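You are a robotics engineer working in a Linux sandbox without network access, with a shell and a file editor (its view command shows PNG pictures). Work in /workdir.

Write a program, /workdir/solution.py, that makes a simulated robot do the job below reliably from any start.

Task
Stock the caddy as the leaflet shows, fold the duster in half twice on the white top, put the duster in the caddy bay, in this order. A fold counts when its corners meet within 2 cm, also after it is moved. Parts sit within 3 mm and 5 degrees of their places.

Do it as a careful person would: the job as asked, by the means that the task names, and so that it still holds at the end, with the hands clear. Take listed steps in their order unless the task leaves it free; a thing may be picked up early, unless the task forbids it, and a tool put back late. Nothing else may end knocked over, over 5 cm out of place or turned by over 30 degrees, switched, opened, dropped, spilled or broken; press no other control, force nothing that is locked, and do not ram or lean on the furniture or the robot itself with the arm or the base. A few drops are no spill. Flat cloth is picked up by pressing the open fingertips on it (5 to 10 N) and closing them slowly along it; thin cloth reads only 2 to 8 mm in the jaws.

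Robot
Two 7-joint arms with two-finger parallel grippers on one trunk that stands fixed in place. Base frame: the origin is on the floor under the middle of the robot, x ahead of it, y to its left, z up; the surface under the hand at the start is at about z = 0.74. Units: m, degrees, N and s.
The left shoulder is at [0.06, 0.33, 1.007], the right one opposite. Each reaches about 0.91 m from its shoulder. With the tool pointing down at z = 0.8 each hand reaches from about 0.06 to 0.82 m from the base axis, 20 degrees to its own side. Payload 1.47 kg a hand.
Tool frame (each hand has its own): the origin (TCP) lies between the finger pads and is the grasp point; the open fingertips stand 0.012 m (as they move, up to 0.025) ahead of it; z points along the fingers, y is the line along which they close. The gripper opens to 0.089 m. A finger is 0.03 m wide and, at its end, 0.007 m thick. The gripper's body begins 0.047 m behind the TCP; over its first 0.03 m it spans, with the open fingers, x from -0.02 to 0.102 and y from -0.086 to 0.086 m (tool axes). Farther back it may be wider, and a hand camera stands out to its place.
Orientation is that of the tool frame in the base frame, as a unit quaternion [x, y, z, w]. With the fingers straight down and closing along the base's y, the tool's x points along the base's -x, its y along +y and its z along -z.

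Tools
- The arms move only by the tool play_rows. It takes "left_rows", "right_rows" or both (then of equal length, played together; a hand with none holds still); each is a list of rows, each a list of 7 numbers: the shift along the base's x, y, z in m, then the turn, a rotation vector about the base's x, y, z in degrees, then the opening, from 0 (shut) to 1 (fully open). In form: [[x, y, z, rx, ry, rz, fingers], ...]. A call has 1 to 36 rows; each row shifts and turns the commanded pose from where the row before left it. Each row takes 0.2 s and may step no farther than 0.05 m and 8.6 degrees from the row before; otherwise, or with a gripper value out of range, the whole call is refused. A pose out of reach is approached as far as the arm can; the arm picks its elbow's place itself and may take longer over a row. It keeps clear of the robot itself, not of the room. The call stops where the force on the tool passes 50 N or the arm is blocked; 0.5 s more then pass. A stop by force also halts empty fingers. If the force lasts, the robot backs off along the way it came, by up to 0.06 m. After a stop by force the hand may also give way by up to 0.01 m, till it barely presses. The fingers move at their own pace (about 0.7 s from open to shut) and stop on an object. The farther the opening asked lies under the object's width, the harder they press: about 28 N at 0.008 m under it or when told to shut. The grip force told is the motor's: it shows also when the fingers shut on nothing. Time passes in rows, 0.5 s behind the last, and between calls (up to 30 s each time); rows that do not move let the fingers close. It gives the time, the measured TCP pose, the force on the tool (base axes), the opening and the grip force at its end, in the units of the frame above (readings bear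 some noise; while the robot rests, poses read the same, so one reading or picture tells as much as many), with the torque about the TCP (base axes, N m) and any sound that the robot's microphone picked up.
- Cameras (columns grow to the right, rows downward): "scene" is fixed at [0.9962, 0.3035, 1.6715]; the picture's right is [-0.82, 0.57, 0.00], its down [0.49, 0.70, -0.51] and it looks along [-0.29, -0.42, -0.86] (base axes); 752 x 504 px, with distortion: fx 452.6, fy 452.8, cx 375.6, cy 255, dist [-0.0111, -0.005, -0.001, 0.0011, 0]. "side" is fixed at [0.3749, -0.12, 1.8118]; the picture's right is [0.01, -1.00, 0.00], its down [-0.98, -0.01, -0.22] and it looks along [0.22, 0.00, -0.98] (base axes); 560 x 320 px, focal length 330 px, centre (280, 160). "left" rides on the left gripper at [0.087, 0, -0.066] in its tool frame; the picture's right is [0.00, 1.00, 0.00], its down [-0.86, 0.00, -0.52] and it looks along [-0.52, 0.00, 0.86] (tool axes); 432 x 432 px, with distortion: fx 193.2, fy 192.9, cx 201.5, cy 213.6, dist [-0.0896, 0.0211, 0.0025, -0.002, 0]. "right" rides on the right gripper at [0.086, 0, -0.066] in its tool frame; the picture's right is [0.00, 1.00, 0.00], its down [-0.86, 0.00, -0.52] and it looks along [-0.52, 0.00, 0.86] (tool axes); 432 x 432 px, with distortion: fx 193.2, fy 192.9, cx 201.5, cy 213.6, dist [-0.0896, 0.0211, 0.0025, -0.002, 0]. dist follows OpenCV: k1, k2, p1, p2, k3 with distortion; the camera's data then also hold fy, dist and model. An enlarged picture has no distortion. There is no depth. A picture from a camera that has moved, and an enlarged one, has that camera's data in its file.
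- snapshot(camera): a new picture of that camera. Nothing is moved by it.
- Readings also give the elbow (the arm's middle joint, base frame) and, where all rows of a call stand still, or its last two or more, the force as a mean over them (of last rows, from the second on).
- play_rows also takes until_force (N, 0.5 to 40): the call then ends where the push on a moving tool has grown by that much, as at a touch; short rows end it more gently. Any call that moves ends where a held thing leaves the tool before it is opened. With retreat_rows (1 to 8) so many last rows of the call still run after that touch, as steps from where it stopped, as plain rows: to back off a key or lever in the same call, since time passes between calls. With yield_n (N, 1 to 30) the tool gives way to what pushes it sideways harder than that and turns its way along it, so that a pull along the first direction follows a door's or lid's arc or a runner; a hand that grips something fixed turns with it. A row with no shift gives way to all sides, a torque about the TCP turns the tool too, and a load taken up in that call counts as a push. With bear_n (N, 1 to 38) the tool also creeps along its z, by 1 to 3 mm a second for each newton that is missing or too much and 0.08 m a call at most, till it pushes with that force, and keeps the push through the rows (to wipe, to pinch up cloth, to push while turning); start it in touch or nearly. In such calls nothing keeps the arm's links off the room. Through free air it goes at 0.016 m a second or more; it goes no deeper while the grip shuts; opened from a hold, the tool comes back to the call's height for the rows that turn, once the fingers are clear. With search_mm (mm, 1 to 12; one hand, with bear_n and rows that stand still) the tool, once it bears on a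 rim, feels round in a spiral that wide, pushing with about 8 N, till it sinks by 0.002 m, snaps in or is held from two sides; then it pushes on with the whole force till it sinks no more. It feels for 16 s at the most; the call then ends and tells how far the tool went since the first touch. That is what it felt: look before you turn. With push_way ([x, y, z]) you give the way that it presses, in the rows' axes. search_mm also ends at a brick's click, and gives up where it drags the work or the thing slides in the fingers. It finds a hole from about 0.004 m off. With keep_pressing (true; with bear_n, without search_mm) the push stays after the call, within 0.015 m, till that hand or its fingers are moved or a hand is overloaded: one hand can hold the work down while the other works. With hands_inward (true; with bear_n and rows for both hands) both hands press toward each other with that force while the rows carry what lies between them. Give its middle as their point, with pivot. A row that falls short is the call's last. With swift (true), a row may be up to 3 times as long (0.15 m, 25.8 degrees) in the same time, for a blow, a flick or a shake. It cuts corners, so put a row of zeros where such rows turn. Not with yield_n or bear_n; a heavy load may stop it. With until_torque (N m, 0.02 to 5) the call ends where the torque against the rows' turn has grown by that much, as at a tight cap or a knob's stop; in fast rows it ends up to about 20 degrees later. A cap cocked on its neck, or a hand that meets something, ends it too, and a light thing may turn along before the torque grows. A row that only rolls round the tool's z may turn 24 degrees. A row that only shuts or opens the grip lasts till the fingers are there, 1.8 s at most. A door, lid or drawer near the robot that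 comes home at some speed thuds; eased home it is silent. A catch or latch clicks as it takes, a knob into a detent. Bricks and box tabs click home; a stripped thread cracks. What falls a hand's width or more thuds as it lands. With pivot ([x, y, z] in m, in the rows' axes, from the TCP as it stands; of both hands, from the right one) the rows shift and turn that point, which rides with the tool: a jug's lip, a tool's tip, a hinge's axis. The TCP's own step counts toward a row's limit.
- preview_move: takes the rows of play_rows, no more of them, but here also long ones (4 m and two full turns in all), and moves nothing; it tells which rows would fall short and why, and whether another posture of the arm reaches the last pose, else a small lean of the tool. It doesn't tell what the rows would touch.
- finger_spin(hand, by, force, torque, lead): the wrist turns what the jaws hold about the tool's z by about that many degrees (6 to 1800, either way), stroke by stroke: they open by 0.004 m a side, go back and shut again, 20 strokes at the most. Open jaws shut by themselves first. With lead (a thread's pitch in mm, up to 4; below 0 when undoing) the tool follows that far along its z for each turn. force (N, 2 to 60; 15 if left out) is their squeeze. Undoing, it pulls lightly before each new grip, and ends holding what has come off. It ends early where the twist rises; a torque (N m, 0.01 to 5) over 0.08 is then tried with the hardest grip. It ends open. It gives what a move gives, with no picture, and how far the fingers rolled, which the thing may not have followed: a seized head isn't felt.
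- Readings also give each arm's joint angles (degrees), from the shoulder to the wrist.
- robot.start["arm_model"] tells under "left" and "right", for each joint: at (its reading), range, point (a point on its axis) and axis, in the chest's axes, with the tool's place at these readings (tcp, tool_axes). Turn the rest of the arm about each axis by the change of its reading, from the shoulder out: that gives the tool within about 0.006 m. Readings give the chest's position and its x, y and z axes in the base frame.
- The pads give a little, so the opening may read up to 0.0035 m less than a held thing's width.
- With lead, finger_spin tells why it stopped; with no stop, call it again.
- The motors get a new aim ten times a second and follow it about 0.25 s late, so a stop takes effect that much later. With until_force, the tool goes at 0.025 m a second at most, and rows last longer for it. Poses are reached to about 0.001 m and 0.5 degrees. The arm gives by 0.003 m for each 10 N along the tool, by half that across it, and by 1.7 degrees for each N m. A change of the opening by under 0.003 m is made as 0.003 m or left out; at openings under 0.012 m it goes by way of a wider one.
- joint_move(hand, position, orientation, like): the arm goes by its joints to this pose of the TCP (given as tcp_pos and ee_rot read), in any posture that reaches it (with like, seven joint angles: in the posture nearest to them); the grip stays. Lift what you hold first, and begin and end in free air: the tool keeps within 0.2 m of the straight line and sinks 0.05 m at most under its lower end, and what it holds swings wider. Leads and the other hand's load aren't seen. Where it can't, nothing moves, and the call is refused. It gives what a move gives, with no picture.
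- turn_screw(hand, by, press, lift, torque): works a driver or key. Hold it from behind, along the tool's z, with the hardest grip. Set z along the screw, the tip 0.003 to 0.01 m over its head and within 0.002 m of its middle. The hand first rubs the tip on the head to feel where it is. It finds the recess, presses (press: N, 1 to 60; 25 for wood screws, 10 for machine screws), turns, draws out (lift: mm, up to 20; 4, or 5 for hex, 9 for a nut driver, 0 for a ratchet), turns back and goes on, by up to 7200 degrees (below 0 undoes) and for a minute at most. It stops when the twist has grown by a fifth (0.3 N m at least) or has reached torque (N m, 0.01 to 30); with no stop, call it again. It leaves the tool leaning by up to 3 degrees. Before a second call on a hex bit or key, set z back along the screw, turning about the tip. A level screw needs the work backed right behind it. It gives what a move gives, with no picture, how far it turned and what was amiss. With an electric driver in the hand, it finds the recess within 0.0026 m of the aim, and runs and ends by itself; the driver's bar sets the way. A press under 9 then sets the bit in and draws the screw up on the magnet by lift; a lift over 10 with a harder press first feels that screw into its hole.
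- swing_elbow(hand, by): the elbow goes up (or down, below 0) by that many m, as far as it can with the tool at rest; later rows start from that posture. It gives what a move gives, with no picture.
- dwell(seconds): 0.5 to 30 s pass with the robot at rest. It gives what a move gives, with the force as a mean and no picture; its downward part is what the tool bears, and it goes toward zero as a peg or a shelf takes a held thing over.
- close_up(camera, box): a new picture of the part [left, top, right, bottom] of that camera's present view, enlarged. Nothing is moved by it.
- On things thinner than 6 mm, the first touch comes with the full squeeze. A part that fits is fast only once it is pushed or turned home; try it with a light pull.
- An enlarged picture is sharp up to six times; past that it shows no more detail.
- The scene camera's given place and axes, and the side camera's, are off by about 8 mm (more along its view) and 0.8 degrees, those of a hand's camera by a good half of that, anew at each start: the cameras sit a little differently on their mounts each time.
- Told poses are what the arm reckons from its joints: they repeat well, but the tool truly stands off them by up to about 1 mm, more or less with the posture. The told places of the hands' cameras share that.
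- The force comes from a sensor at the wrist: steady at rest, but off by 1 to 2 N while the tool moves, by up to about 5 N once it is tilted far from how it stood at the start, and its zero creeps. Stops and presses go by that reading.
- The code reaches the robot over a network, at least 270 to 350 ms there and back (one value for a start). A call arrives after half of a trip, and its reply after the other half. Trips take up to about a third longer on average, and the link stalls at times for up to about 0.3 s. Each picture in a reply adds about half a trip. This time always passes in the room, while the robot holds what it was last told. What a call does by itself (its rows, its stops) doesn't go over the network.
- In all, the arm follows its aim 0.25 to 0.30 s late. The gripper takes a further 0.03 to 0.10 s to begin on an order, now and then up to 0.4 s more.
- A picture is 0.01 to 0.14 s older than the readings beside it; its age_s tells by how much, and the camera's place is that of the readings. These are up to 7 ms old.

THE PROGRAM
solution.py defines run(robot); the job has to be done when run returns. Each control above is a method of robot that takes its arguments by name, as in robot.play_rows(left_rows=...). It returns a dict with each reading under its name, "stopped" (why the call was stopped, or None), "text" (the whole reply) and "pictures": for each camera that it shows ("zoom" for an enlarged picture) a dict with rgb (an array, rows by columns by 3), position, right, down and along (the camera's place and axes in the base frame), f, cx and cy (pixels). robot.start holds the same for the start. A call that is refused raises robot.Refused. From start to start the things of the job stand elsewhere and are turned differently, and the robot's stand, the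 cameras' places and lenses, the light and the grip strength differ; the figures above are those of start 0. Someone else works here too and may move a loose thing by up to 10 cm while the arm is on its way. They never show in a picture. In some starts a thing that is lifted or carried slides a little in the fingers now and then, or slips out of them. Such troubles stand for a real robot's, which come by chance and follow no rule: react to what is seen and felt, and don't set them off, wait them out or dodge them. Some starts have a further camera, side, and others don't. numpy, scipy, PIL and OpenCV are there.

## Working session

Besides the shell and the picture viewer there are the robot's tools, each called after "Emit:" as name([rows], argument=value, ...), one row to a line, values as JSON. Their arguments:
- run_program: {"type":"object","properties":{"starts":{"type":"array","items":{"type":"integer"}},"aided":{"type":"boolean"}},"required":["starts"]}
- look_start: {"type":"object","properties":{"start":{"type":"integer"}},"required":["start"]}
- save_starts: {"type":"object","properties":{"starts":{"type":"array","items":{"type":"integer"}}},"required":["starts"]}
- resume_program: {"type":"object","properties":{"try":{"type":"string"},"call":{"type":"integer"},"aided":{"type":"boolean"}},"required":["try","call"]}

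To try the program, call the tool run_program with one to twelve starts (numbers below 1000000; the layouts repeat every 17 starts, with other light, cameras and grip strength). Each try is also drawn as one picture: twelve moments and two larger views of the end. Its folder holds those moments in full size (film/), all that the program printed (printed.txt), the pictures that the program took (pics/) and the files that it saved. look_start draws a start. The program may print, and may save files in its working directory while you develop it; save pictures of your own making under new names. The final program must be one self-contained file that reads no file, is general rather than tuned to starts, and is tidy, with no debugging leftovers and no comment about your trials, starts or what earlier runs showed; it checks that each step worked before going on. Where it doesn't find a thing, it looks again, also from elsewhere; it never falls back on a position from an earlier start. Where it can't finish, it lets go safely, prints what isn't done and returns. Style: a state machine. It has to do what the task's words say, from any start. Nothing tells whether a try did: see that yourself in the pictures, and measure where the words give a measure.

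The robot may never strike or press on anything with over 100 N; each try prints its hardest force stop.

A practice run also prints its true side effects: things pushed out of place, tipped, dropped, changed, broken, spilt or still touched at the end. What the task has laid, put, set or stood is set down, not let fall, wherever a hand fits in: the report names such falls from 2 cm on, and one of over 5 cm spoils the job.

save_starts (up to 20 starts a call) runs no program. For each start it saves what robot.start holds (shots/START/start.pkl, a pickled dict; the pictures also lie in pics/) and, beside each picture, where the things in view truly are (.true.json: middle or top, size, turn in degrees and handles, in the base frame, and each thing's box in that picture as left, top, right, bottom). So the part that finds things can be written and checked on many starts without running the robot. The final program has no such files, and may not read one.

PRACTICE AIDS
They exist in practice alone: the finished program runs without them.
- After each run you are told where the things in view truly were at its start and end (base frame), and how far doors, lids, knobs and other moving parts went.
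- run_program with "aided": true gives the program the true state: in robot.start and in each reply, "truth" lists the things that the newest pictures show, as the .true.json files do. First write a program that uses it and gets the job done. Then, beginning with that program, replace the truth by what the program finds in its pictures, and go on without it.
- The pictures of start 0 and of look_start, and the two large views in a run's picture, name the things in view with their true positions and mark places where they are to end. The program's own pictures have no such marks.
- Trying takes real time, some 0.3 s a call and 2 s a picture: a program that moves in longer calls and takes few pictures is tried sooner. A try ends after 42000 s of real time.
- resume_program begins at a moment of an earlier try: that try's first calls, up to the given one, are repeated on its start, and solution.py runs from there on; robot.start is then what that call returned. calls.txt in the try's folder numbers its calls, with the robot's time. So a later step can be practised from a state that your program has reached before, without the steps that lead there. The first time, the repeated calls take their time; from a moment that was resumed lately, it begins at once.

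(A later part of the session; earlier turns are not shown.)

Emit:
run_program(starts=[0,1,2,3,4,5,6,7,8,9,10,11], aided=true)

```text
start 0: the program ran to its end; ended at 1208 s after 525 calls; force stops 0; side effects: none; picture: runs/041_start0/film.png
truly, at the start (base frame, m): spare capacitor middle [0.53, -0.204, 0.766], turned -77.0 degrees; spare capacitor middle [0.597, -0.179, 0.766], turned -100.0 degrees; spare capacitor middle [0.543, -0.076, 0.766], turned -68.0 degrees; spare capacitor middle [0.641, 0.015, 0.766], turned -92.0 degrees; spare capacitor middle [0.717, -0.109, 0.766], turned -126.0 degrees; spare bearing middle [0.538, -0.142, 0.745], turned -66.0 degrees; spare bearing middle [0.692, -0.05, 0.745], turned -89.0 degrees; spare bearing middle [0.626, -0.114, 0.745], turned -80.0 degrees; rubber bobbin middle [0.56, -0.011, 0.753], turned -83.0 degrees; rubber bobbin middle [0.682, -0.19, 0.753], turned -89.0 degrees; duster middle [0.671, 0.211, 0.761], its own corners [[0.72, 0.25, 0.741], [0.786, 0.159, 0.742], [0.646, 0.246, 0.792], [0.588, 0.315, 0.744]], 22% lying open; white top top [0.845, -0.065, 0.74], turned -90.0 degrees; caddy bay top [0.649, -0.375, 0.746], turned -90.0 degrees; wooden caddy middle [0.71, -0.375, 0.769], turned -90.0 degrees
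truly, at the end (base frame, m): spare capacitor middle [0.861, -0.467, 0.772], turned -86.0 degrees; spare capacitor middle [0.86, -0.419, 0.772], turned -105.0 degrees; spare capacitor middle [0.859, -0.37, 0.772], turned -81.0 degrees; spare capacitor middle [0.859, -0.275, 0.772], turned -107.0 degrees; spare capacitor middle [0.86, -0.323, 0.772], turned -135.0 degrees; spare bearing middle [0.8, -0.323, 0.773], turned -76.0 degrees; spare bearing middle [0.802, -0.371, 0.773], turned -103.0 degrees; spare bearing middle [0.801, -0.275, 0.773], turned -91.0 degrees; rubber bobbin middle [0.802, -0.419, 0.781], turned -102.0 degrees; rubber bobbin middle [0.802, -0.467, 0.781], turned -98.0 degrees; duster middle [0.662, 0.001, 0.743], its own corners [[0.774, 0.188, 0.754], [0.752, -0.139, 0.744], [0.531, -0.187, 0.741], [0.484, 0.141, 0.739]], 85% lying open; white top top [0.845, -0.065, 0.74], turned -90.0 degrees; caddy bay top [0.653, -0.373, 0.746], turned -89.0 degrees; wooden caddy middle [0.713, -0.372, 0.769], turned -89.0 degrees
STOW: the duster was no longer where it had been seen
STOW: the duster was no longer where it had been seen
Not done: the duster is not folded twice and in the bay.

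start 1: the program ran to its end; ended at 1062 s after 440 calls; force stops 0; side effects: none; picture: runs/041_start1/film.png
truly, at the start (base frame, m): spare capacitor middle [0.579, -0.215, 0.766], turned -86.0 degrees; spare capacitor middle [0.614, -0.169, 0.766], turned -72.0 degrees; spare capacitor middle [0.562, -0.079, 0.766], turned -84.0 degrees; spare capacitor middle [0.717, 0.067, 0.766], turned -66.0 degrees; spare capacitor middle [0.699, -0.122, 0.766], turned -102.0 degrees; spare bearing middle [0.687, -0.037, 0.745], turned -79.0 degrees; spare bearing middle [0.759, -0.164, 0.745], turned -69.0 degrees; spare bearing middle [0.75, 0.007, 0.745], turned -61.0 degrees; rubber bobbin middle [0.647, 0.057, 0.753], turned -66.0 degrees; rubber bobbin middle [0.703, -0.19, 0.753], turned -94.0 degrees; duster middle [0.671, 0.211, 0.761], its own corners [[0.72, 0.25, 0.741], [0.786, 0.159, 0.742], [0.646, 0.246, 0.792], [0.588, 0.315, 0.744]], 22% lying open; white top top [0.845, -0.065, 0.74], turned -90.0 degrees; caddy bay top [0.649, -0.375, 0.746], turned -90.0 degrees; wooden caddy middle [0.71, -0.375, 0.769], turned -90.0 degrees
truly, at the end (base frame, m): spare capacitor middle [0.857, -0.375, 0.772], turned -95.0 degrees; spare capacitor middle [0.857, -0.471, 0.772], turned -77.0 degrees; spare capacitor middle [0.857, -0.423, 0.772], turned -95.0 degrees; spare capacitor middle [0.857, -0.279, 0.772], turned -82.0 degrees; spare capacitor middle [0.857, -0.327, 0.772], turned -110.0 degrees; spare bearing middle [0.799, -0.374, 0.773], turned -94.0 degrees; spare bearing middle [0.799, -0.278, 0.773], turned -76.0 degrees; spare bearing middle [0.799, -0.327, 0.773], turned -72.0 degrees; rubber bobbin middle [0.799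, -0.472, 0.781], turned -83.0 degrees; rubber bobbin middle [0.799, -0.422, 0.781], turned -102.0 degrees; duster middle [0.727, 0.048, 0.749], its own corners [[0.61, -0.125, 0.741], [0.75, -0.076, 0.745], [0.796, 0.166, 0.75], [0.624, 0.205, 0.741]], 56% lying open; white top top [0.845, -0.065, 0.74], turned -90.0 degrees; caddy bay top [0.65, -0.375, 0.746], turned -90.0 degrees; wooden caddy middle [0.711, -0.375, 0.769], turned -90.0 degrees
Not done: the duster is not folded twice and in the bay.

start 2: the program ran to its end; ended at 914 s after 398 calls; force stops 0; side effects: none; picture: runs/041_start2/film.png
truly, at the start (base frame, m): spare capacitor middle [0.63, -0.081, 0.766], turned -117.0 degrees; spare capacitor middle [0.622, -0.154, 0.766], turned -89.0 degrees; spare capacitor middle [0.704, -0.001, 0.766], turned -84.0 degrees; spare capacitor middle [0.651, 0.044, 0.766], turned -57.0 degrees; spare capacitor middle [0.758, -0.216, 0.766], turned -73.0 degrees; spare bearing middle [0.546, -0.13, 0.745], turned -67.0 degrees; spare bearing middle [0.695, -0.066, 0.745], turned -104.0 degrees; spare bearing middle [0.767, -0.116, 0.745], turned -64.0 degrees; rubber bobbin middle [0.574, -0.046, 0.753], turned -102.0 degrees; rubber bobbin middle [0.702, -0.204, 0.753], turned -101.0 degrees; duster middle [0.671, 0.211, 0.761], its own corners [[0.72, 0.25, 0.741], [0.786, 0.159, 0.742], [0.646, 0.246, 0.792], [0.588, 0.315, 0.744]], 22% lying open; white top top [0.845, -0.065, 0.74], turned -90.0 degrees; caddy bay top [0.649, -0.375, 0.746], turned -90.0 degrees
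truly, at the end (base frame, m): spare capacitor middle [0.858, -0.424, 0.772], turned -132.0 degrees; spare capacitor middle [0.857, -0.279, 0.772], turned -96.0 degrees; spare capacitor middle [0.857, -0.327, 0.772], turned -98.0 degrees; spare capacitor middle [0.857, -0.375, 0.772], turned -75.0 degrees; spare capacitor middle [0.858, -0.472, 0.772], turned -133.0 degrees; spare bearing middle [0.799, -0.375, 0.773], turned -78.0 degrees; spare bearing middle [0.799, -0.328, 0.773], turned -117.0 degrees; spare bearing middle [0.799, -0.279, 0.773], turned -73.0 degrees; rubber bobbin middle [0.8, -0.423, 0.781], turned -117.0 degrees; rubber bobbin middle [0.799, -0.472, 0.781], turned -107.0 degrees; duster middle [0.553, 0.055, 0.729], its own corners [[0.483, 0.107, 0.583], [0.47, 0.037, 0.696], [0.65, 0.067, 0.742], [0.55, 0.167, 0.741]], 32% lying open; white top top [0.845, -0.065, 0.74], turned -90.0 degrees; caddy bay top [0.65, -0.376, 0.746], turned -90.0 degrees; wooden caddy middle [0.711, -0.376, 0.769], turned -90.0 degrees
FOLD_ONCE: something slipped out of the fingers
Not done: the duster is not folded twice and in the bay.

start 3: the program ran to its end; ended at 1008 s after 416 calls; force stops 0; side effects: none; picture: runs/041_start3/film.png
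truly, at the start (base frame, m): spare capacitor middle [0.548, -0.193, 0.766], turned -87.0 degrees; spare capacitor middle [0.653, -0.166, 0.766], turned -114.0 degrees; spare capacitor middle [0.678, 0.064, 0.766], turned -128.0 degrees; spare capacitor middle [0.766, -0.102, 0.766], turned -54.0 degrees; spare capacitor middle [0.764, -0.191, 0.766], turned -120.0 degrees; spare bearing middle [0.706, -0.071, 0.745], turned -85.0 degrees; spare bearing middle [0.596, -0.124, 0.745], turned -72.0 degrees; spare bearing middle [0.54, -0.128, 0.745], turned -92.0 degrees; rubber bobbin middle [0.624, -0.019, 0.753], turned -110.0 degrees; rubber bobbin middle [0.822, -0.156, 0.753], turned -71.0 degrees; duster middle [0.671, 0.211, 0.761], its own corners [[0.72, 0.25, 0.741], [0.786, 0.159, 0.742], [0.646, 0.246, 0.792], [0.588, 0.315, 0.744]], 22% lying open; white top top [0.845, -0.065, 0.74], turned -90.0 degrees; caddy bay top [0.649, -0.375, 0.746], turned -90.0 degrees
truly, at the end (base frame, m): spare capacitor middle [0.858, -0.374, 0.772], turned -93.0 degrees; spare capacitor middle [0.858, -0.423, 0.772], turned -119.0 degrees; spare capacitor middle [0.857, -0.326, 0.772], turned -146.0 degrees; spare capacitor middle [0.857, -0.472, 0.772], turned -62.0 degrees; spare capacitor middle [0.858, -0.279, 0.772], turned -126.0 degrees; spare bearing middle [0.799, -0.327, 0.773], turned -99.0 degrees; spare bearing middle [0.799, -0.279, 0.773], turned -79.0 degrees; spare bearing middle [0.8, -0.375, 0.773], turned -105.0 degrees; rubber bobbin middle [0.799, -0.422, 0.781], turned -127.0 degrees; rubber bobbin middle [0.8, -0.471, 0.781], turned -77.0 degrees; duster middle [0.757, 0.037, 0.747], its own corners [[0.638, -0.009, 0.741], [0.747, 0.16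, 0.741], [0.765, -0.058, 0.742], [0.722, -0.089, 0.751]], 42% lying open; white top top [0.845, -0.065, 0.74], turned -90.0 degrees; caddy bay top [0.65, -0.375, 0.746], turned -90.0 degrees; wooden caddy middle [0.711, -0.375, 0.769], turned -90.0 degrees
Not done: the duster is not folded twice and in the bay.

start 4: the program ran to its end; ended at 834 s after 361 calls; force stops 0; side effects: none; picture: runs/041_start4/film.png
truly, at the start (base frame, m): spare capacitor middle [0.636, -0.142, 0.766], turned -112.0 degrees; spare capacitor middle [0.608, -0.211, 0.766], turned -108.0 degrees; spare capacitor middle [0.57, -0.075, 0.766], turned -87.0 degrees; spare capacitor middle [0.752, -0.113, 0.766], turned -59.0 degrees; spare capacitor middle [0.695, -0.098, 0.766], turned -87.0 degrees; spare bearing middle [0.571, -0.146, 0.745], turned -111.0 degrees; spare bearing middle [0.701, -0.045, 0.745], turned -53.0 degrees; spare bearing middle [0.632, -0.068, 0.745], turned -124.0 degrees; rubber bobbin middle [0.562, 0.015, 0.753], turned -125.0 degrees; rubber bobbin middle [0.689, -0.184, 0.753], turned -107.0 degrees; duster middle [0.671, 0.211, 0.761], its own corners [[0.72, 0.25, 0.741], [0.786, 0.159, 0.742], [0.646, 0.246, 0.792], [0.588, 0.315, 0.744]], 22% lying open; white top top [0.845, -0.065, 0.74], turned -90.0 degrees; caddy bay top [0.649, -0.375, 0.746], turned -90.0 degrees; wooden caddy middle [0.71, -0.375, 0.769], turned -90.0 degrees
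truly, at the end (base frame, m): spare capacitor middle [0.853, -0.325, 0.772], turned -119.0 degrees; spare capacitor middle [0.853, -0.374, 0.772], turned -115.0 degrees; spare capacitor middle [0.855, -0.47, 0.772], turned -97.0 degrees; spare capacitor middle [0.854, -0.422, 0.772], turned -65.0 degrees; spare capacitor middle [0.852, -0.278, 0.772], turned -97.0 degrees; spare bearing middle [0.731, -0.337, 0.751], turned -141.0 degrees; spare bearing middle [0.793, -0.278, 0.773], turned -67.0 degrees; spare bearing middle [0.795, -0.327, 0.773], turned -136.0 degrees; rubber bobbin middle [0.562, 0.015, 0.753], turned -125.0 degrees; rubber bobbin middle [0.689, -0.184, 0.753], turned -107.0 degrees; duster middle [0.671, 0.211, 0.761], its own corners [[0.72, 0.25, 0.741], [0.786, 0.159, 0.742], [0.646, 0.246, 0.792], [0.588, 0.315, 0.744]], 22% lying open; white top top [0.845, -0.065, 0.74], turned -90.0 degrees; caddy bay top [0.646, -0.377, 0.746], turned -89.0 degrees; wooden caddy middle [0.707, -0.376, 0.769], turned -89.0 degrees
STOCK: a bearing would not go into its place
STOCK: something slipped out of the fingers
STOCK: a bearing stands where it cannot be taken
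STOCK: a bearing stands where it cannot be taken
STOCK: a bearing stands where it cannot be taken
STOCK: a bearing stands where it cannot be taken
STOCK: a bearing stands where it cannot be taken
STOCK: a bearing stands where it cannot be taken
STOCK: a bearing stands where it cannot be taken
Not done: 3 of the caddy's places are not stocked.
Not done: the duster is not folded twice and in the bay.

start 5: the program ran to its end; ended at 1166 s after 489 calls; force stops 0; side effects: none; picture: runs/041_start5/film.png
truly, at the start (base frame, m): spare capacitor middle [0.654, -0.118, 0.766], turned -117.0 degrees; spare capacitor middle [0.648, -0.212, 0.766], turned -85.0 degrees; spare capacitor middle [0.63, -0.054, 0.766], turned -76.0 degrees; spare capacitor middle [0.628, 0.006, 0.766], turned -57.0 degrees; spare capacitor middle [0.737, -0.125, 0.766], turned -104.0 degrees; spare bearing middle [0.551, -0.143, 0.745], turned -98.0 degrees; spare bearing middle [0.732, -0.071, 0.745], turned -122.0 degrees; spare bearing middle [0.752, -0.188, 0.745], turned -77.0 degrees; rubber bobbin middle [0.566, -0.075, 0.753], turned -108.0 degrees; rubber bobbin middle [0.785, -0.1, 0.753], turned -90.0 degrees; duster middle [0.671, 0.211, 0.761], its own corners [[0.72, 0.25, 0.741], [0.786, 0.159, 0.742], [0.646, 0.246, 0.792], [0.588, 0.315, 0.744]], 22% lying open; white top top [0.845, -0.065, 0.74], turned -90.0 degrees; caddy bay top [0.649, -0.375, 0.746], turned -90.0 degrees
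truly, at the end (base frame, m): spare capacitor middle [0.858, -0.279, 0.772], turned -126.0 degrees; spare capacitor middle [0.859, -0.375, 0.772], turned -91.0 degrees; spare capacitor middle [0.859, -0.472, 0.772], turned -87.0 degrees; spare capacitor middle [0.858, -0.327, 0.772], turned -73.0 degrees; spare capacitor middle [0.859, -0.424, 0.772], turned -110.0 degrees; spare bearing middle [0.8, -0.279, 0.773], turned -106.0 degrees; spare bearing middle [0.8, -0.328, 0.773], turned -134.0 degrees; spare bearing middle [0.8, -0.376, 0.773], turned -78.0 degrees; rubber bobbin middle [0.8, -0.423, 0.781], turned -119.0 degrees; rubber bobbin middle [0.801, -0.472, 0.781], turned -98.0 degrees; duster middle [0.729, 0.102, 0.746], its own corners [[0.563, 0.152, 0.741], [0.798, 0.298, 0.752], [0.615, 0.064, 0.75], [0.756, -0.122, 0.741]], 52% lying open; white top top [0.845, -0.065, 0.74], turned -90.0 degrees; caddy bay top [0.651, -0.376, 0.746], turned -90.0 degrees; wooden caddy middle [0.712, -0.376, 0.769], turned -90.0 degrees
FOLD_ONCE: something slipped out of the fingers
STOW: the duster was no longer where it had been seen
STOW: the duster was no longer where it had been seen
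Not done: the duster is not folded twice and in the bay.

start 6: the program ran to its end; ended at 921 s after 500 calls; force stops 0; side effects: none; picture: runs/041_start6/film.png
truly, at the start (base frame, m): spare capacitor middle [0.542, -0.207, 0.766], turned -85.0 degrees; spare capacitor middle [0.588, -0.213, 0.766], turned -94.0 degrees; spare capacitor middle [0.668, -0.069, 0.766], turned -91.0 degrees; spare capacitor middle [0.686, 0.042, 0.766], turned -109.0 degrees; spare capacitor middle [0.692, -0.143, 0.766], turned -90.0 degrees; spare bearing middle [0.584, -0.136, 0.745], turned -94.0 degrees; spare bearing middle [0.642, -0.127, 0.745], turned -71.0 degrees; spare bearing middle [0.702, -0.014, 0.745], turned -74.0 degrees; rubber bobbin middle [0.587, -0.027, 0.753], turned -70.0 degrees; rubber bobbin middle [0.656, -0.2, 0.753], turned -76.0 degrees; duster middle [0.671, 0.211, 0.761], its own corners [[0.72, 0.25, 0.741], [0.786, 0.159, 0.742], [0.646, 0.246, 0.792], [0.588, 0.315, 0.744]], 22% lying open; white top top [0.845, -0.065, 0.74], turned -90.0 degrees; caddy bay top [0.649, -0.375, 0.746], turned -90.0 degrees
truly, at the end (base frame, m): spare capacitor middle [0.92, -0.477, 0.772], turned -89.0 degrees; spare capacitor middle [0.929, -0.574, 0.772], turned -95.0 degrees; spare capacitor middle [0.915, -0.43, 0.772], turned -96.0 degrees; spare capacitor middle [0.91, -0.382, 0.772], turned -119.0 degrees; spare capacitor middle [0.924, -0.526, 0.772], turned -91.0 degrees; spare bearing middle [0.852, -0.387, 0.773], turned -98.0 degrees; spare bearing middle [0.857, -0.435, 0.773], turned -73.0 degrees; spare bearing middle [0.861, -0.483, 0.773], turned -75.0 degrees; rubber bobbin middle [0.665, -0.31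, 0.753], turned -34.0 degrees; rubber bobbin middle [0.698, -0.221, 0.755], turned 105.0 degrees; duster middle [0.671, 0.211, 0.761], its own corners [[0.72, 0.25, 0.741], [0.786, 0.159, 0.742], [0.646, 0.246, 0.792], [0.588, 0.315, 0.744]], 22% lying open; white top top [0.845, -0.065, 0.74], turned -90.0 degrees; caddy bay top [0.713, -0.498, 0.746], turned -84.0 degrees
STOCK: the caddy was no longer where it had been seen
STOCK: the caddy was no longer where it had been seen
STOCK: the caddy was no longer where it had been seen
STOCK: the caddy was no longer where it had been seen
STOCK: the fingers did not close on the part
STOCK: the caddy was no longer where it had been seen
STOCK: the caddy was no longer where it had been seen
STOCK: the caddy was no longer where it had been seen
STOCK: the caddy was no longer where it had been seen
STOCK: the caddy was no longer where it had been seen
STOCK: the caddy was no longer where it had been seen
STOCK: the caddy was no longer where it had been seen
STOCK: a bobbin would not go into its place
STOCK: a bobbin would not go into its place
STOCK: a bobbin would not go into its place
Not done: 2 of the caddy's places are not stocked.
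Not done: the duster is not folded twice and in the bay.

start 7: the program ran to its end; ended at 1114 s after 493 calls; force stops 1, the hardest at 54 N; side effects: none; picture: runs/041_start7/film.png
truly, at the start (base frame, m): spare capacitor middle [0.561, -0.218, 0.766], turned -85.0 degrees; spare capacitor middle [0.648, -0.207, 0.766], turned -61.0 degrees; spare capacitor middle [0.597, -0.07, 0.766], turned -101.0 degrees; spare capacitor middle [0.749, -0.069, 0.766], turned -81.0 degrees; spare capacitor middle [0.76, -0.175, 0.766], turned -119.0 degrees; spare bearing middle [0.576, -0.139, 0.745], turned -58.0 degrees; spare bearing middle [0.647, -0.137, 0.745], turned -109.0 degrees; spare bearing middle [0.698, -0.052, 0.745], turned -93.0 degrees; rubber bobbin middle [0.573, -0.012, 0.753], turned -65.0 degrees; rubber bobbin middle [0.705, -0.163, 0.753], turned -113.0 degrees; duster middle [0.671, 0.211, 0.761], its own corners [[0.72, 0.25, 0.741], [0.786, 0.159, 0.742], [0.646, 0.246, 0.792], [0.588, 0.315, 0.744]], 22% lying open; white top top [0.845, -0.065, 0.74], turned -90.0 degrees; caddy bay top [0.649, -0.375, 0.746], turned -90.0 degrees
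truly, at the end (base frame, m): spare capacitor middle [0.859, -0.471, 0.772], turned -87.0 degrees; spare capacitor middle [0.859, -0.325, 0.772], turned -68.0 degrees; spare capacitor middle [0.859, -0.421, 0.772], turned -111.0 degrees; spare capacitor middle [0.858, -0.277, 0.772], turned -92.0 degrees; spare capacitor middle [0.859, -0.373, 0.772], turned -127.0 degrees; spare bearing middle [0.8, -0.277, 0.773], turned -71.0 degrees; spare bearing middle [0.8, -0.325, 0.773], turned -116.0 degrees; spare bearing middle [0.801, -0.373, 0.773], turned -105.0 degrees; rubber bobbin middle [0.801, -0.422, 0.781], turned -74.0 degrees; rubber bobbin middle [0.801, -0.47, 0.781], turned -122.0 degrees; duster middle [0.677, 0.138, 0.742], its own corners [[0.466, 0.041, 0.736], [0.581, 0.345, 0.741], [0.87, 0.231, 0.741], [0.771, -0.065, 0.741]], 94% lying open; white top top [0.845, -0.065, 0.74], turned -90.0 degrees; caddy bay top [0.652, -0.375, 0.746], turned -90.0 degrees; wooden caddy middle [0.712, -0.375, 0.769], turned -90.0 degrees
STOW: the hands did not get to the top's edge
STOW: the duster was no longer where it had been seen
Not done: the duster is not folded twice and in the bay.

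start 8: the program ran to its end; ended at 1126 s after 489 calls; force stops 0; side effects: none; picture: runs/041_start8/film.png
truly, at the start (base frame, m): spare capacitor middle [0.588, -0.136, 0.766], turned -88.0 degrees; spare capacitor middle [0.623, -0.209, 0.766], turned -94.0 degrees; spare capacitor middle [0.583, -0.075, 0.766], turned -66.0 degrees; spare capacitor middle [0.655, -0.052, 0.766], turned -114.0 degrees; spare capacitor middle [0.739, -0.106, 0.766], turned -76.0 degrees; spare bearing middle [0.534, -0.13, 0.745], turned -76.0 degrees; spare bearing middle [0.717, -0.041, 0.745], turned -115.0 degrees; spare bearing middle [0.748, 0.026, 0.745], turned -65.0 degrees; rubber bobbin middle [0.541, 0.033, 0.753], turned -64.0 degrees; rubber bobbin middle [0.757, -0.169, 0.753], turned -66.0 degrees; duster middle [0.671, 0.211, 0.761], its own corners [[0.72, 0.25, 0.741], [0.786, 0.159, 0.742], [0.646, 0.246, 0.792], [0.588, 0.315, 0.744]], 22% lying open; white top top [0.845, -0.065, 0.74], turned -90.0 degrees; caddy bay top [0.649, -0.375, 0.746], turned -90.0 degrees
truly, at the end (base frame, m): spare capacitor middle [0.857, -0.278, 0.772], turned -98.0 degrees; spare capacitor middle [0.858, -0.374, 0.772], turned -102.0 degrees; spare capacitor middle [0.857, -0.423, 0.772], turned -76.0 degrees; spare capacitor middle [0.857, -0.471, 0.772], turned -119.0 degrees; spare capacitor middle [0.858, -0.326, 0.772], turned -84.0 degrees; spare bearing middle [0.799, -0.278, 0.773], turned -98.0 degrees; spare bearing middle [0.799, -0.375, 0.773], turned -130.0 degrees; spare bearing middle [0.799, -0.326, 0.773], turned -77.0 degrees; rubber bobbin middle [0.8, -0.471, 0.781], turned -71.0 degrees; rubber bobbin middle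 [0.799, -0.422, 0.781], turned -73.0 degrees; duster middle [0.671, 0.049, 0.742], its own corners [[0.769, -0.136, 0.742], [0.798, 0.192, 0.743], [0.534, 0.237, 0.741], [0.492, -0.093, 0.745]], 91% lying open; white top top [0.845, -0.065, 0.74], turned -90.0 degrees; caddy bay top [0.65, -0.375, 0.746], turned -90.0 degrees; wooden caddy middle [0.711, -0.375, 0.769], turned -90.0 degrees
STOCK: something slipped out of the fingers
STOW: the duster was no longer where it had been seen
STOW: the duster was no longer where it had been seen
Not done: the duster is not folded twice and in the bay.

start 9: the program ran to its end; ended at 1096 s after 491 calls; force stops 0; side effects: none; picture: runs/041_start9/film.png
truly, at the start (base frame, m): spare capacitor middle [0.556, -0.219, 0.766], turned -99.0 degrees; spare capacitor middle [0.62, -0.219, 0.766], turned -94.0 degrees; spare capacitor middle [0.706, -0.058, 0.766], turned -105.0 degrees; spare capacitor middle [0.63, -0.08, 0.766], turned -93.0 degrees; spare capacitor middle [0.81, -0.203, 0.766], turned -104.0 degrees; spare bearing middle [0.554, -0.125, 0.745], turned -76.0 degrees; spare bearing middle [0.753, -0.141, 0.745], turned -80.0 degrees; spare bearing middle [0.656, -0.144, 0.745], turned -94.0 degrees; rubber bobbin middle [0.595, -0.02, 0.753], turned -90.0 degrees; rubber bobbin middle [0.685, -0.212, 0.753], turned -97.0 degrees; duster middle [0.671, 0.211, 0.761], its own corners [[0.72, 0.25, 0.741], [0.786, 0.159, 0.742], [0.646, 0.246, 0.792], [0.588, 0.315, 0.744]], 22% lying open; white top top [0.845, -0.065, 0.74], turned -90.0 degrees; caddy bay top [0.649, -0.375, 0.746], turned -90.0 degrees
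truly, at the end (base frame, m): spare capacitor middle [0.858, -0.424, 0.772], turned -153.0 degrees; spare capacitor middle [0.857, -0.472, 0.772], turned -146.0 degrees; spare capacitor middle [0.858, -0.328, 0.772], turned -118.0 degrees; spare capacitor middle [0.858, -0.376, 0.772], turned -108.0 degrees; spare capacitor middle [0.857, -0.28, 0.772], turned -115.0 degrees; spare bearing middle [0.8, -0.327, 0.773], turned -74.0 degrees; spare bearing middle [0.8, -0.376, 0.773], turned -85.0 degrees; spare bearing middle [0.799, -0.279, 0.773], turned -103.0 degrees; rubber bobbin middle [0.8, -0.423, 0.781], turned -105.0 degrees; rubber bobbin middle [0.8, -0.472, 0.781], turned -32.0 degrees; duster middle [0.662, 0.102, 0.744], its own corners [[0.546, 0.086, 0.741], [0.794, 0.159, 0.744], [0.726, -0.055, 0.744], [0.481, 0.025, 0.727]], 60% lying open; white top top [0.845, -0.065, 0.74], turned -90.0 degrees; caddy bay top [0.65, -0.376, 0.746], turned -90.0 degrees; wooden caddy middle [0.711, -0.376, 0.769], turned -90.0 degrees
STOCK: something slipped out of the fingers
STOW: the duster was no longer where it had been seen
STOW: the duster was no longer where it had been seen
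Not done: the duster is not folded twice and in the bay.

start 10: the program ran to its end; ended at 819 s after 370 calls; force stops 0; side effects: none; picture: runs/041_start10/film.png
truly, at the start (base frame, m): spare capacitor middle [0.572, -0.195, 0.766], turned -98.0 degrees; spare capacitor middle [0.757, -0.123, 0.766], turned -105.0 degrees; spare capacitor middle [0.549, -0.072, 0.766], turned -66.0 degrees; spare capacitor middle [0.635, 0.04, 0.766], turned -106.0 degrees; spare capacitor middle [0.709, -0.127, 0.766], turned -91.0 degrees; spare bearing middle [0.56, -0.139, 0.745], turned -72.0 degrees; spare bearing middle [0.645, -0.141, 0.745], turned -124.0 degrees; spare bearing middle [0.724, -0.056, 0.745], turned -74.0 degrees; rubber bobbin middle [0.646, -0.024, 0.753], turned -84.0 degrees; rubber bobbin middle [0.807, -0.126, 0.753], turned -99.0 degrees; duster middle [0.671, 0.211, 0.761], its own corners [[0.72, 0.25, 0.741], [0.786, 0.159, 0.742], [0.646, 0.246, 0.792], [0.588, 0.315, 0.744]], 22% lying open; white top top [0.845, -0.065, 0.74], turned -90.0 degrees; caddy bay top [0.649, -0.375, 0.746], turned -90.0 degrees; wooden caddy middle [0.71, -0.375, 0.769], turned -90.0 degrees
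truly, at the end (base frame, m): spare capacitor middle [0.857, -0.424, 0.772], turned -107.0 degrees; spare capacitor middle [0.857, -0.472, 0.772], turned -111.0 degrees; spare capacitor middle [0.857, -0.279, 0.772], turned -79.0 degrees; spare capacitor middle [0.857, -0.375, 0.772], turned -124.0 degrees; spare capacitor middle [0.857, -0.327, 0.772], turned -100.0 degrees; spare bearing middle [0.798, -0.278, 0.773], turned -82.0 degrees; spare bearing middle [0.799, -0.328, 0.773], turned -133.0 degrees; spare bearing middle [0.799, -0.376, 0.773], turned -86.0 degrees; rubber bobbin middle [0.799, -0.471, 0.781], turned -96.0 degrees; rubber bobbin middle [0.799, -0.423, 0.781], turned -104.0 degrees; duster middle [0.673, 0.004, 0.742], its own corners [[0.529, -0.17, 0.742], [0.758, -0.146, 0.744], [0.764, 0.119, 0.751], [0.511, 0.1, 0.741]], 76% lying open; white top top [0.845, -0.065, 0.74], turned -90.0 degrees; caddy bay top [0.65, -0.375, 0.746], turned -90.0 degrees; wooden caddy middle [0.71, -0.375, 0.769], turned -90.0 degrees
FOLD_ONCE: something slipped out of the fingers
Not done: the duster is not folded twice and in the bay.

start 11: the program ran to its end; ended at 893 s after 391 calls; force stops 0; side effects: none; picture: runs/041_start11/film.png
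truly, at the start (base frame, m): spare capacitor middle [0.596, -0.123, 0.766], turned -112.0 degrees; spare capacitor middle [0.619, -0.211, 0.766], turned -123.0 degrees; spare capacitor middle [0.541, -0.205, 0.766], turned -72.0 degrees; spare capacitor middle [0.664, 0.048, 0.766], turned -122.0 degrees; spare capacitor middle [0.733, -0.141, 0.766], turned -78.0 degrees; spare bearing middle [0.534, -0.131, 0.745], turned -95.0 degrees; spare bearing middle [0.728, -0.028, 0.745], turned -54.0 degrees; spare bearing middle [0.654, -0.125, 0.745], turned -88.0 degrees; rubber bobbin middle [0.645, -0.041, 0.753], turned -110.0 degrees; rubber bobbin middle [0.72, -0.203, 0.753], turned -109.0 degrees; duster middle [0.671, 0.211, 0.761], its own corners [[0.72, 0.25, 0.741], [0.786, 0.159, 0.742], [0.646, 0.246, 0.792], [0.588, 0.315, 0.744]], 22% lying open; white top top [0.845, -0.065, 0.74], turned -90.0 degrees; caddy bay top [0.649, -0.375, 0.746], turned -90.0 degrees
truly, at the end (base frame, m): spare capacitor middle [0.857, -0.28, 0.772], turned -122.0 degrees; spare capacitor middle [0.857, -0.472, 0.772], turned -131.0 degrees; spare capacitor middle [0.857, -0.424, 0.772], turned -78.0 degrees; spare capacitor middle [0.857, -0.327, 0.772], turned -139.0 degrees; spare capacitor middle [0.858, -0.375, 0.772], turned -84.0 degrees; spare bearing middle [0.799, -0.327, 0.773], turned -106.0 degrees; spare bearing middle [0.8, -0.375, 0.773], turned -73.0 degrees; spare bearing middle [0.799, -0.278, 0.773], turned -102.0 degrees; rubber bobbin middle [0.8, -0.471, 0.781], turned -126.0 degrees; rubber bobbin middle [0.799, -0.422, 0.781], turned -109.0 degrees; duster middle [0.672, 0.028, 0.743], its own corners [[0.772, -0.151, 0.746], [0.507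, -0.127, 0.746], [0.527, 0.206, 0.741], [0.767, 0.175, 0.743]], 85% lying open; white top top [0.845, -0.065, 0.74], turned -90.0 degrees; caddy bay top [0.65, -0.375, 0.746], turned -90.0 degrees; wooden caddy middle [0.711, -0.375, 0.769], turned -90.0 degrees
STOCK: a part was no longer where it had been seen
OPEN_OUT: something slipped out of the fingers
Not done: the duster is not folded twice and in the bay.
```

```bash
cd /workdir/dev; cat > seq.py <<'E'
import sys,glob,re
for d in sorted(glob.glob(f'/workdir/runs/{sys.argv[1]}_*'),key=lambda d:int(d.split('start')[-1])):
    out=[];st='';pic=0
    for l in open(d+'/log.txt'):
        m=re.match(r'(\d+) pic right',l)
        if m: pic=m.group(1)
        if not l.startswith('  #'): continue
        w=l.split()
        if w[1]=='STATE': st=w[2]
        elif w[1]=='outline':
            D=re.search(r'TRUE \[(.*?)\]',l); D=D and [int(x) for x in D.group(1).split(',')]
            if st in('OPEN_OUT','FOLD_ONCE'): out.append(f'{pic}:{w[2][1:]}')
            elif st=='FOLD_TWICE': out.append(f'F1@{pic}{D[:2] if D else ""}'.replace(' ',''))
            else: out.append(f'{st[:2]}@{pic}[{D[-1] if D else ""}]')
        elif w[1]=='BY': out[-1]+=w[2][0]
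        elif w[1]=='TROUBLE' and st not in('STOCK','FIND_CADDY','CHECK_STOCK'): out.append('!'+'_'.join(w[3:5]))
    print(d.split('start')[-1],' '.join(out))
E
python3 seq.py 041
```

```text
0 217:.21D 248:.38D 284:.8 F1@303[8,10] TU@325[18] ST@334[20] ST@343[19] !duster_was ST@354[19] !duster_was 365:.24D 396:.34D 427:.47P 449:.47P 476:.43D 507:.73E
1 176:.21D 207:.62E 227:.87E 247:.86 F1@266[9,41] TU@287[187]D 318:.54D 349:.72D 380:.35D 411:.3D
2 192:.21D 223:.3D 254:.43D 285:.53D 316:.57E 338:.75E 358:.74E 378:.83E !slipped_out
3 197:.21D 228:.44D 259:.41D 290:.49D 321:.61P 343:.59P 365:.64P 387:.63D
4 
5 182:.21D 213:.68P !slipped_out 230:.66D 261:.45D 292:.53P 317:.82 F1@336[22,25] TU@358[28] ST@367[28] ST@376[35] !duster_was ST@387[35] !duster_was 398:.25D 429:.35D 460:.27D
6 
7 191:.21D 222:.65E 242:.85 F1@261[4,9] TU@284[14] ST@293[14] ST@302[16] !hands_did ST@313[17] !duster_was 324:.24D 360:.22D 391:.39D 422:.48D 453:.72E 473:.91P
8 209:.21D 240:.56P 262:.68D 293:.84 F1@312[2,5] TU@333[14] ST@342[13] ST@351[15] !duster_was ST@362[15] !duster_was 373:.24D 404:.46P 426:.75E 451:.84E 471:.85E
9 203:.21D 234:.52P 256:.82E 276:.84 F1@295[4,19] TU@317[30] ST@326[28] ST@335[27] !duster_was ST@346[27] !duster_was 357:.24D 388:.53P 410:.46P 435:.64P 462:.65D
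10 191:.21D 222:.92P !slipped_out 241:.91D 272:.74E 292:.77E 312:.76E 332:.76E 352:.77E
11 199:.21D !slipped_out 229:.17D 260:.39D 291:.68P 313:.76E 333:.85E 353:.86E 373:.86E
```

```bash
cd /workdir/dev; sed -n 200,461p stock.py
```

```text
            tcp = part.foot + (kind.height - kind.grip_depth) * UP + (lean - 45) * 0.0002 * heading(yaw) - corner
            merit = 0.6 * play - 0.00002 * abs(yaw - (straight + self.caddy.yaw) / 2) - 0.0003 * (lean - LEAN)
            yield Grip(tcp, yaw, lean, 2 * (kind.radius + play), 2 * kind.radius), merit

    def lying_grip(self, part, quarter, lean, shift, play):
        """A grip on a lying part, across it or by its ends, with the fingers just clear of what it lies on."""
        yaw = bearing_of(part.axis) + 90 * quarter
        axes, width = tool_axes(yaw, lean), part.kind.height if quarter % 2 else 2 * part.kind.radius
        tcp = part.middle + shift * heading(yaw)
        lowest = (tcp + hand_points(width) @ axes.T)[:, 2].min()
        return Grip(tcp + axes[:, 2] * (part.level + 0.003 - lowest) / axes[2, 2], yaw, lean, width + 2 * play, width)

    def lying_grips(self, part):
        for quarter, lean, shift, play in itertools.product(range(4), (0, LEAN, 45), (0, 0.005, -0.005, -0.01), (0.007, 0.004)):
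            yield self.lying_grip(part, quarter, lean, shift, play), 0.6 * play - 0.2 * abs(shift) - 0.001 * (quarter % 2)

    def righting_grips(self, part):
        """Grips from straight above, near the upper end, that let a quarter turn stand the part up."""
        return [(self.lying_grip(part, 0, 0, 0.0075, play), 0.6 * play) for play in (0.007, 0.004)]

    def free_spot(self, held, gap, poses, far):
        """Where a held part has most room. `poses` are (place, axes, merit); gives the tool's pose there."""
        best = (-np.inf, None, None)
        for place, axes, merit in poses:
            part = held.moved(np.zeros(3), axes)
            tcp = at_height(place - part.middle, self.top - part.level)
            if merit + far < best[0] or self.rig.slack(self.hand, tcp + 0.06 * UP, axes) < 0.015:
                continue
            solids = self.solids(place)
            hand = room_among(solids, tcp + hand_points(gap) @ axes.T)
            room = room_among(solids, at_height(tcp + part.middle, -1.0)[None]) - part.kind.radius
            if hand > 0.004 and room > 0.016 and merit + min(room, far) > best[0]:
                best = (merit + min(room, far), tcp, axes)
        if best[1] is None:
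            raise Trouble("there is no room to set a part down")
        return best[1:]

    def open_places(self):
        middle = 0.1 if self.hand == "left" else -0.1
        places = Plan([self.front[0], middle - 0.2], [0.85, middle + 0.2], 0.02).at(self.top).reshape(-1, 3)
        reach = np.linalg.norm((places - self.rig.shoulder[self.hand])[:, :2], axis=1)
        return places[(self.inland(places) > 0.06) & (self.caddy.distance(places) > 0.03) & (reach > 0.53) & (reach < 0.68)]


# ---------------------------------------------------------------- handling the parts

class Stocker:
    """Takes the loose parts, stands fallen ones up and sets them in their places."""

    CARRY = 0.066

    def __init__(self, bench):
        self.bench, self.rig = bench, bench.rig
        self.held, self.grip, self.taken_at = None, None, None

    @property
    def hand(self):
        return self.bench.hand

    def carried(self):
        return self.held.moved(self.rig.pos(self.hand), self.rig.axes(self.hand))

    def holds(self):
        return self.held is not None and -0.005 < self.rig.gap(self.hand) - self.grip.width < 0.003

    def take(self, part, grip):
        """Closes the fingers on a part, after a last look from just above it."""
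        rig, bench, side = self.rig, self.bench, self.hand
        axes = tool_axes(grip.yaw, grip.lean)
        lowest = (grip.tcp + hand_points(grip.gap) @ axes.T)[:, 2].min()
        over = grip.tcp + (max(bench.top, part.level) + self.CARRY - 0.008 - lowest) * UP
        bench.travel(at_height(over, max(rig.pos(side)[2], over[2])), axes, grip.gap)
        rig.go(side, (over, axes))
        view = rig.look(side, part.hull(0.011))
        seen = verified(part, view)
        note("last look", (seen.middle - part.middle) * 1000, seen.score)
        if seen.score < 0.4 or np.linalg.norm(seen.middle - part.middle) > 0.0025:
            raise Trouble("a part was no longer where it had been seen")
        if rig.go(side, (grip.tcp, axes), until_force=4):
            if rig.pos(side)[2] > grip.tcp[2] + 0.003:
                raise Trouble("the fingers met something on their way down")
            rig.go(side, (rig.pos(side) + 0.001 * UP,))
        rig.grip(side, grip.width - 0.01, 3)
        bench.parts = [p for p in bench.parts if p is not part]
        R = rig.axes(side)
        self.held, self.grip, self.taken_at = part.moved(-rig.pos(side) @ R, R.T), grip, part.middle
        self.held = self.held.moved([0, -self.held.middle[1], 0], np.eye(3))
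        if not self.holds():
            raise Trouble("the fingers did not close on the part")

    def carry(self, tcp, axes):
        """Carries the held part to a pose or over it, no higher than the things on the way ask for."""
        rig, bench, side = self.rig, self.bench, self.hand
        start, R = rig.pos(side), rig.axes(side)
        twist, shape = turn_between(R, axes), np.vstack([hand_points(self.grip.width), self.held.hull()])
        shares = np.linspace(0, 1, 1 + math.ceil(max(math.dist(start[:2], tcp[:2]) / 0.023, np.linalg.norm(twist) / 7, 1)))
        way = [(at_height(start + t * (tcp - start), 0.0), turn(t * twist) @ R) for t in shares]
        heights = []
        for place, turned in way:
            beside, above = offsets_from(np.vstack([bench.solids(place), bench.slab()]), place + shape @ turned.T)
            heights.append(0.009 - above[beside < 0.012].min(initial=start[2]))
        heights = np.maximum.accumulate(np.maximum(heights, start[2]))
        heights = np.r_[heights, [max(heights[-1], tcp[2])] * 2][2:]
        stopped = rig.go(side, *[(at_height(place, z), turned) for (place, turned), z in zip(way, heights)], speed=0.12)
        if not self.holds():
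            raise Trouble("a part slipped out of the fingers")
        if stopped and stopped != SHORT:
            raise Trouble("the hand was stopped on its way")

    def let_go(self):
        self.rig.grip(self.hand, self.grip.width + 0.008)
        self.held = None
        self.bench.rise(self.hand, 0.125)

    def set_down(self, tcp, axes):
        """Carries the held part over, lowers it until it touches and lets go."""
        rig, side = self.rig, self.hand
        self.carry(tcp, axes)
        if rig.go(side, (tcp + 0.01 * UP, axes), speed=0.1):
            raise Trouble("the free place was not reached")
        if not self.holds() or not rig.go(side, (tcp - 0.008 * UP, axes), until_force=3):
            raise Trouble("a part did not touch down")
        self.let_go()

    def put_aside(self):
        """Sets the held part down in a free place, the same way up as it was taken."""
        rig, side = self.rig, self.hand
        poses = [(place, tool_axes(rig.azimuth(side, place), self.grip.lean), 0.0) for place in self.bench.open_places()]
        self.set_down(*self.bench.free_spot(self.held, self.grip.width + 0.008, poses, 0.05))

    def choose(self, kind):
        """Of the parts of a kind, the one that is easiest to take, seen from close by. None if there is none."""
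        bench = self.bench
        while any(p.kind is kind for p in bench.parts):
            plans = [(p, *bench.best_grip(p, [] if p.lying else bench.upright_grips(p))) for p in bench.parts if p.kind is kind]
            part, grip, _ = max(plans, key=lambda plan: max(plan[2], -1.0) + 0.03 * min(plan[0].score, 0.8))
            part = bench.close_look(part, grip.yaw if grip else self.rig.azimuth(self.hand, part.middle))
            if part:
                return part
        return None

    def pick(self, part):
        grip, _ = self.bench.best_grip(part, self.bench.upright_grips(part))
        if not grip:
            raise Trouble(f"a {part.kind.name} stands where it cannot be taken")
        note("pick", part.kind.name, grip[1:])
        self.take(part, grip)

    def upper_end(self, part):
        """Turns what is known of a lying part so that its axis points to the end that belongs up."""
        rig, bench, side = self.rig, self.bench, self.hand
        yaw = rig.azimuth(side, part.middle)
        if part.kind is not CAPACITOR:
            return part if part.axis @ heading(yaw) > 0 else part.reversed()
        lean = 0.0
        for aside in (0.0, 0.1, -0.1):
            eye = at_height(part.middle, bench.top + 0.215) + aside * np.cross(part.axis, UP)
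            lean += label_lean(part, bench.look_down(eye, yaw, part.hull(0.005)))
            note("label", lean)
            if abs(lean) > 6:
                break
        if abs(lean) < 1.5 and self.taken_at is not None:
            lean = (part.middle - self.taken_at) @ part.axis
        return part if lean >= 0 else part.reversed()

    def right(self, part):
        """Stands a fallen part up near the top's edge, or first lays it where that can be done."""
        rig, bench, side = self.rig, self.bench, self.hand
        kind, bench.parts = part.kind, [p for p in bench.parts if p is not part]
        part = bench.close_look(self.upper_end(part), rig.azimuth(side, part.middle))
        if part is None or not part.lying:
            raise Trouble(f"the fallen {kind.name} was not found again")
        grip, _ = bench.best_grip(part, bench.righting_grips(part))
        note("right", part.middle, part.axis, grip)
        if grip:
            self.take(part, grip)
            places = [np.array([bench.front[0] + bench.front[1] * y + 0.032, y, 0]) for y in np.arange(-0.3, 0.3, 0.01)]
            ahead = -math.degrees(math.atan(bench.front[1]))
            poses = [(place, tool_axes(ahead, 90), -0.05 * abs(place[1])) for place in places if bench.caddy.distance(place) > 0.05]
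            tcp, axes = bench.free_spot(self.held, grip.width + 0.008, poses, 0.04)
            self.carry(tcp + 0.02 * heading(ahead), tool_axes(ahead, 0))
            self.set_down(tcp, axes)
            rig.go(side, (at_height(tcp, bench.top + 0.19), tool_axes(ahead, LEAN)))
            return
        grip, _ = bench.best_grip(part, bench.lying_grips(part))
        note("shift", grip)
        if not grip:
            raise Trouble(f"the fallen {kind.name} cannot be taken")
        self.take(part, grip)
        twist = bearing_of(part.axis) - grip.yaw
        turns = sorted(range(-90, 91, 30), key=lambda t: abs(wrap(t + twist)))[:2]
        poses = [(place, tool_axes(rig.azimuth(side, place) + t, grip.lean), -0.0002 * abs(wrap(t + twist)))
                 for place in bench.open_places() for t in turns]
        tcp, axes = bench.free_spot(self.held, grip.width + 0.008, poses, 0.05)
        self.taken_at = tcp + axes @ self.held.foot
        self.set_down(tcp, axes)

    def sight_held(self):
        """Looks how the held part sits in the fingers."""
        rig, side, part = self.rig, self.hand, self.carried()
        view = rig.look(side, part.hull(0.012))
        R, part = rig.axes(side), self.carried()
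        for reaches in ((0.004, 0.002, 0.001), (0.008, 0.005, 0.003, 0.002, 0.001)):
            foot, axis, share = fit_part(part.kind, view, part.foot, R[:, 1], reaches)
            note("held", (foot - part.foot) * 1000, axis, share)
            if share > 0.6:
                self.held = Part(part.kind, foot, axis).moved(-rig.pos(side) @ R, R.T)
                return
        raise Trouble("the held part was not made out")

    def press_home(self, home, axes):
        """Lowers the held part; where it catches on a rim, circles it under a light push. Tells whether it is home."""
        rig, side = self.rig, self.hand
        for radius in (0.0, 0.0008, 0.0016):
            if radius:
                middle = at_height(home, rig.pos(side)[2])
                rig.go(side, *[(p,) for p in (middle, *around(middle, radius), middle)], bear_n=7, push_way=[0, 0, -1])
            if rig.pos(side)[2] - home[2] > 0.0:
                rig.go(side, (at_height(rig.pos(side) if radius else home, home[2] - 0.006), axes), until_force=4)
            note("left", radius, (rig.pos(side) - home) * 1000, rig.force(side))
            if rig.pos(side)[2] - home[2] < 0.0015:
                return self.holds()
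        return False

    def place(self, index):
        """Sets the held part in its place."""
        rig, bench, side, kind = self.rig, self.bench, self.hand, self.held.kind
        for _ in range(3):
            axes = tool_axes(bench.caddy.yaw, self.grip.lean)
            stand_off = at_height(bench.seat(kind, index).foot, bench.top + self.CARRY) - 0.028 * heading(bench.caddy.yaw)
            self.carry(stand_off - axes @ self.held.foot, axes)
            if rig.flipped(side) or np.linalg.norm(self.carried().foot - stand_off) > 0.005:
                bench.travel(stand_off - axes @ self.held.foot, axes)
            if not bench.track_caddy(rig.look(side, bench.block_corners()), [self.carried()]):
                raise Trouble("the caddy was no longer where it had been seen")
            self.sight_held()
            seat = bench.seat(kind, index).foot
            tilt = np.degrees(np.cross(axes @ self.held.axis, UP))
            axes = tool_axes(bench.caddy.yaw, self.grip.lean)
            if np.linalg.norm(tilt) > 2.5:
                axes = turn(tilt) @ axes
            home = seat - axes @ self.held.foot
            rig.go(side, (home + (bench.top + self.CARRY - seat[2]) * UP, axes), (home + (abs(kind.pin) + 0.006) * UP,), speed=0.12)
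            if self.press_home(home, axes):
                self.let_go()
                bench.seated.add((kind, index))
                return
        raise Trouble(f"a {kind.name} would not go into its place")

    def check(self):
        """Looks over the block and strikes out the places whose part is not seen in them."""
        bench = self.bench
        views = [bench.look_down(bench.caddy.world([-0.04, y, 0.21]), bench.caddy.yaw, bench.block_corners())
                 for y in (0.05, -0.05)]
        bench.relocate_caddy(views[-1])
        for kind, index in list(bench.seated):
            seat, view = bench.seat(kind, index), views[index < 0]
            sunk = max(-kind.pin, 0.0)
            foot, _, share = fit_part(kind._replace(height=kind.height - sunk) if sunk else kind, view, seat.foot + sunk * UP)
            note("check", kind.name, index, (foot - seat.foot) * 1000, share)
            if share < 0.3 or math.dist(foot[:2], seat.foot[:2]) > 0.004:
                bench.seated.discard((kind, index))
```

```bash
cd /workdir/dev; ./ll 041_start6 "# (caddy|TROUBLE|calib)" 100 | awk 'NR>22' | sed 's/the caddy was no longer where it had been seen/MOVED/; s/ # //; s/caddy //' | tr '\n' ';' | cut -c1-3000
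```

```text
[ .856 -.374 .768] .81 .0;[ .856 -.374 .768] .81 .0;TROUBLE MOVED;[ .856 -.374 .768] .81 .0;[ .856 -.374 .768] .81 .0;TROUBLE MOVED;[ .856 -.374 .768] .81 .0;[ .856 -.374 .768] .81 .0;TROUBLE MOVED;[ .856 -.374 .768] .81 .0;[ .856 -.374 .768] .81 .0;TROUBLE MOVED;[ .856 -.374 .768] .81 .0;[ .856 -.374 .768] .81 .0;TROUBLE MOVED;[ .856 -.374 .768] .81 .0;[ .856 -.374 .768] .81 .0;TROUBLE MOVED;[ .856 -.374 .768] .81 .0;[ .856 -.374 .768] .81 .0;TROUBLE MOVED;[ .856 -.374 .768] .81 .0;[ .856 -.374 .768] .81 .0;[ .920 -.476 .768] 5.911 .692;[ .918 -.477 .768] 6.334 .904;[ .919 -.478 .768] 6.134 .825;[ .919 -.478 .768] 6.195 .817;TROUBLE a bobbin would not go into its place;[ .918 -.478 .768] 6.282 .792;[ .918 -.478 .768] 6.331 .817;[ .918 -.478 .768] 6.287 .864;TROUBLE a bobbin would not go into its place;[ .919 -.478 .768] 6.213 .901;[ .919 -.478 .768] 6.192 .865;[ .919 -.478 .768] 6.238 .807;TROUBLE a bobbin would not go into its place;
```

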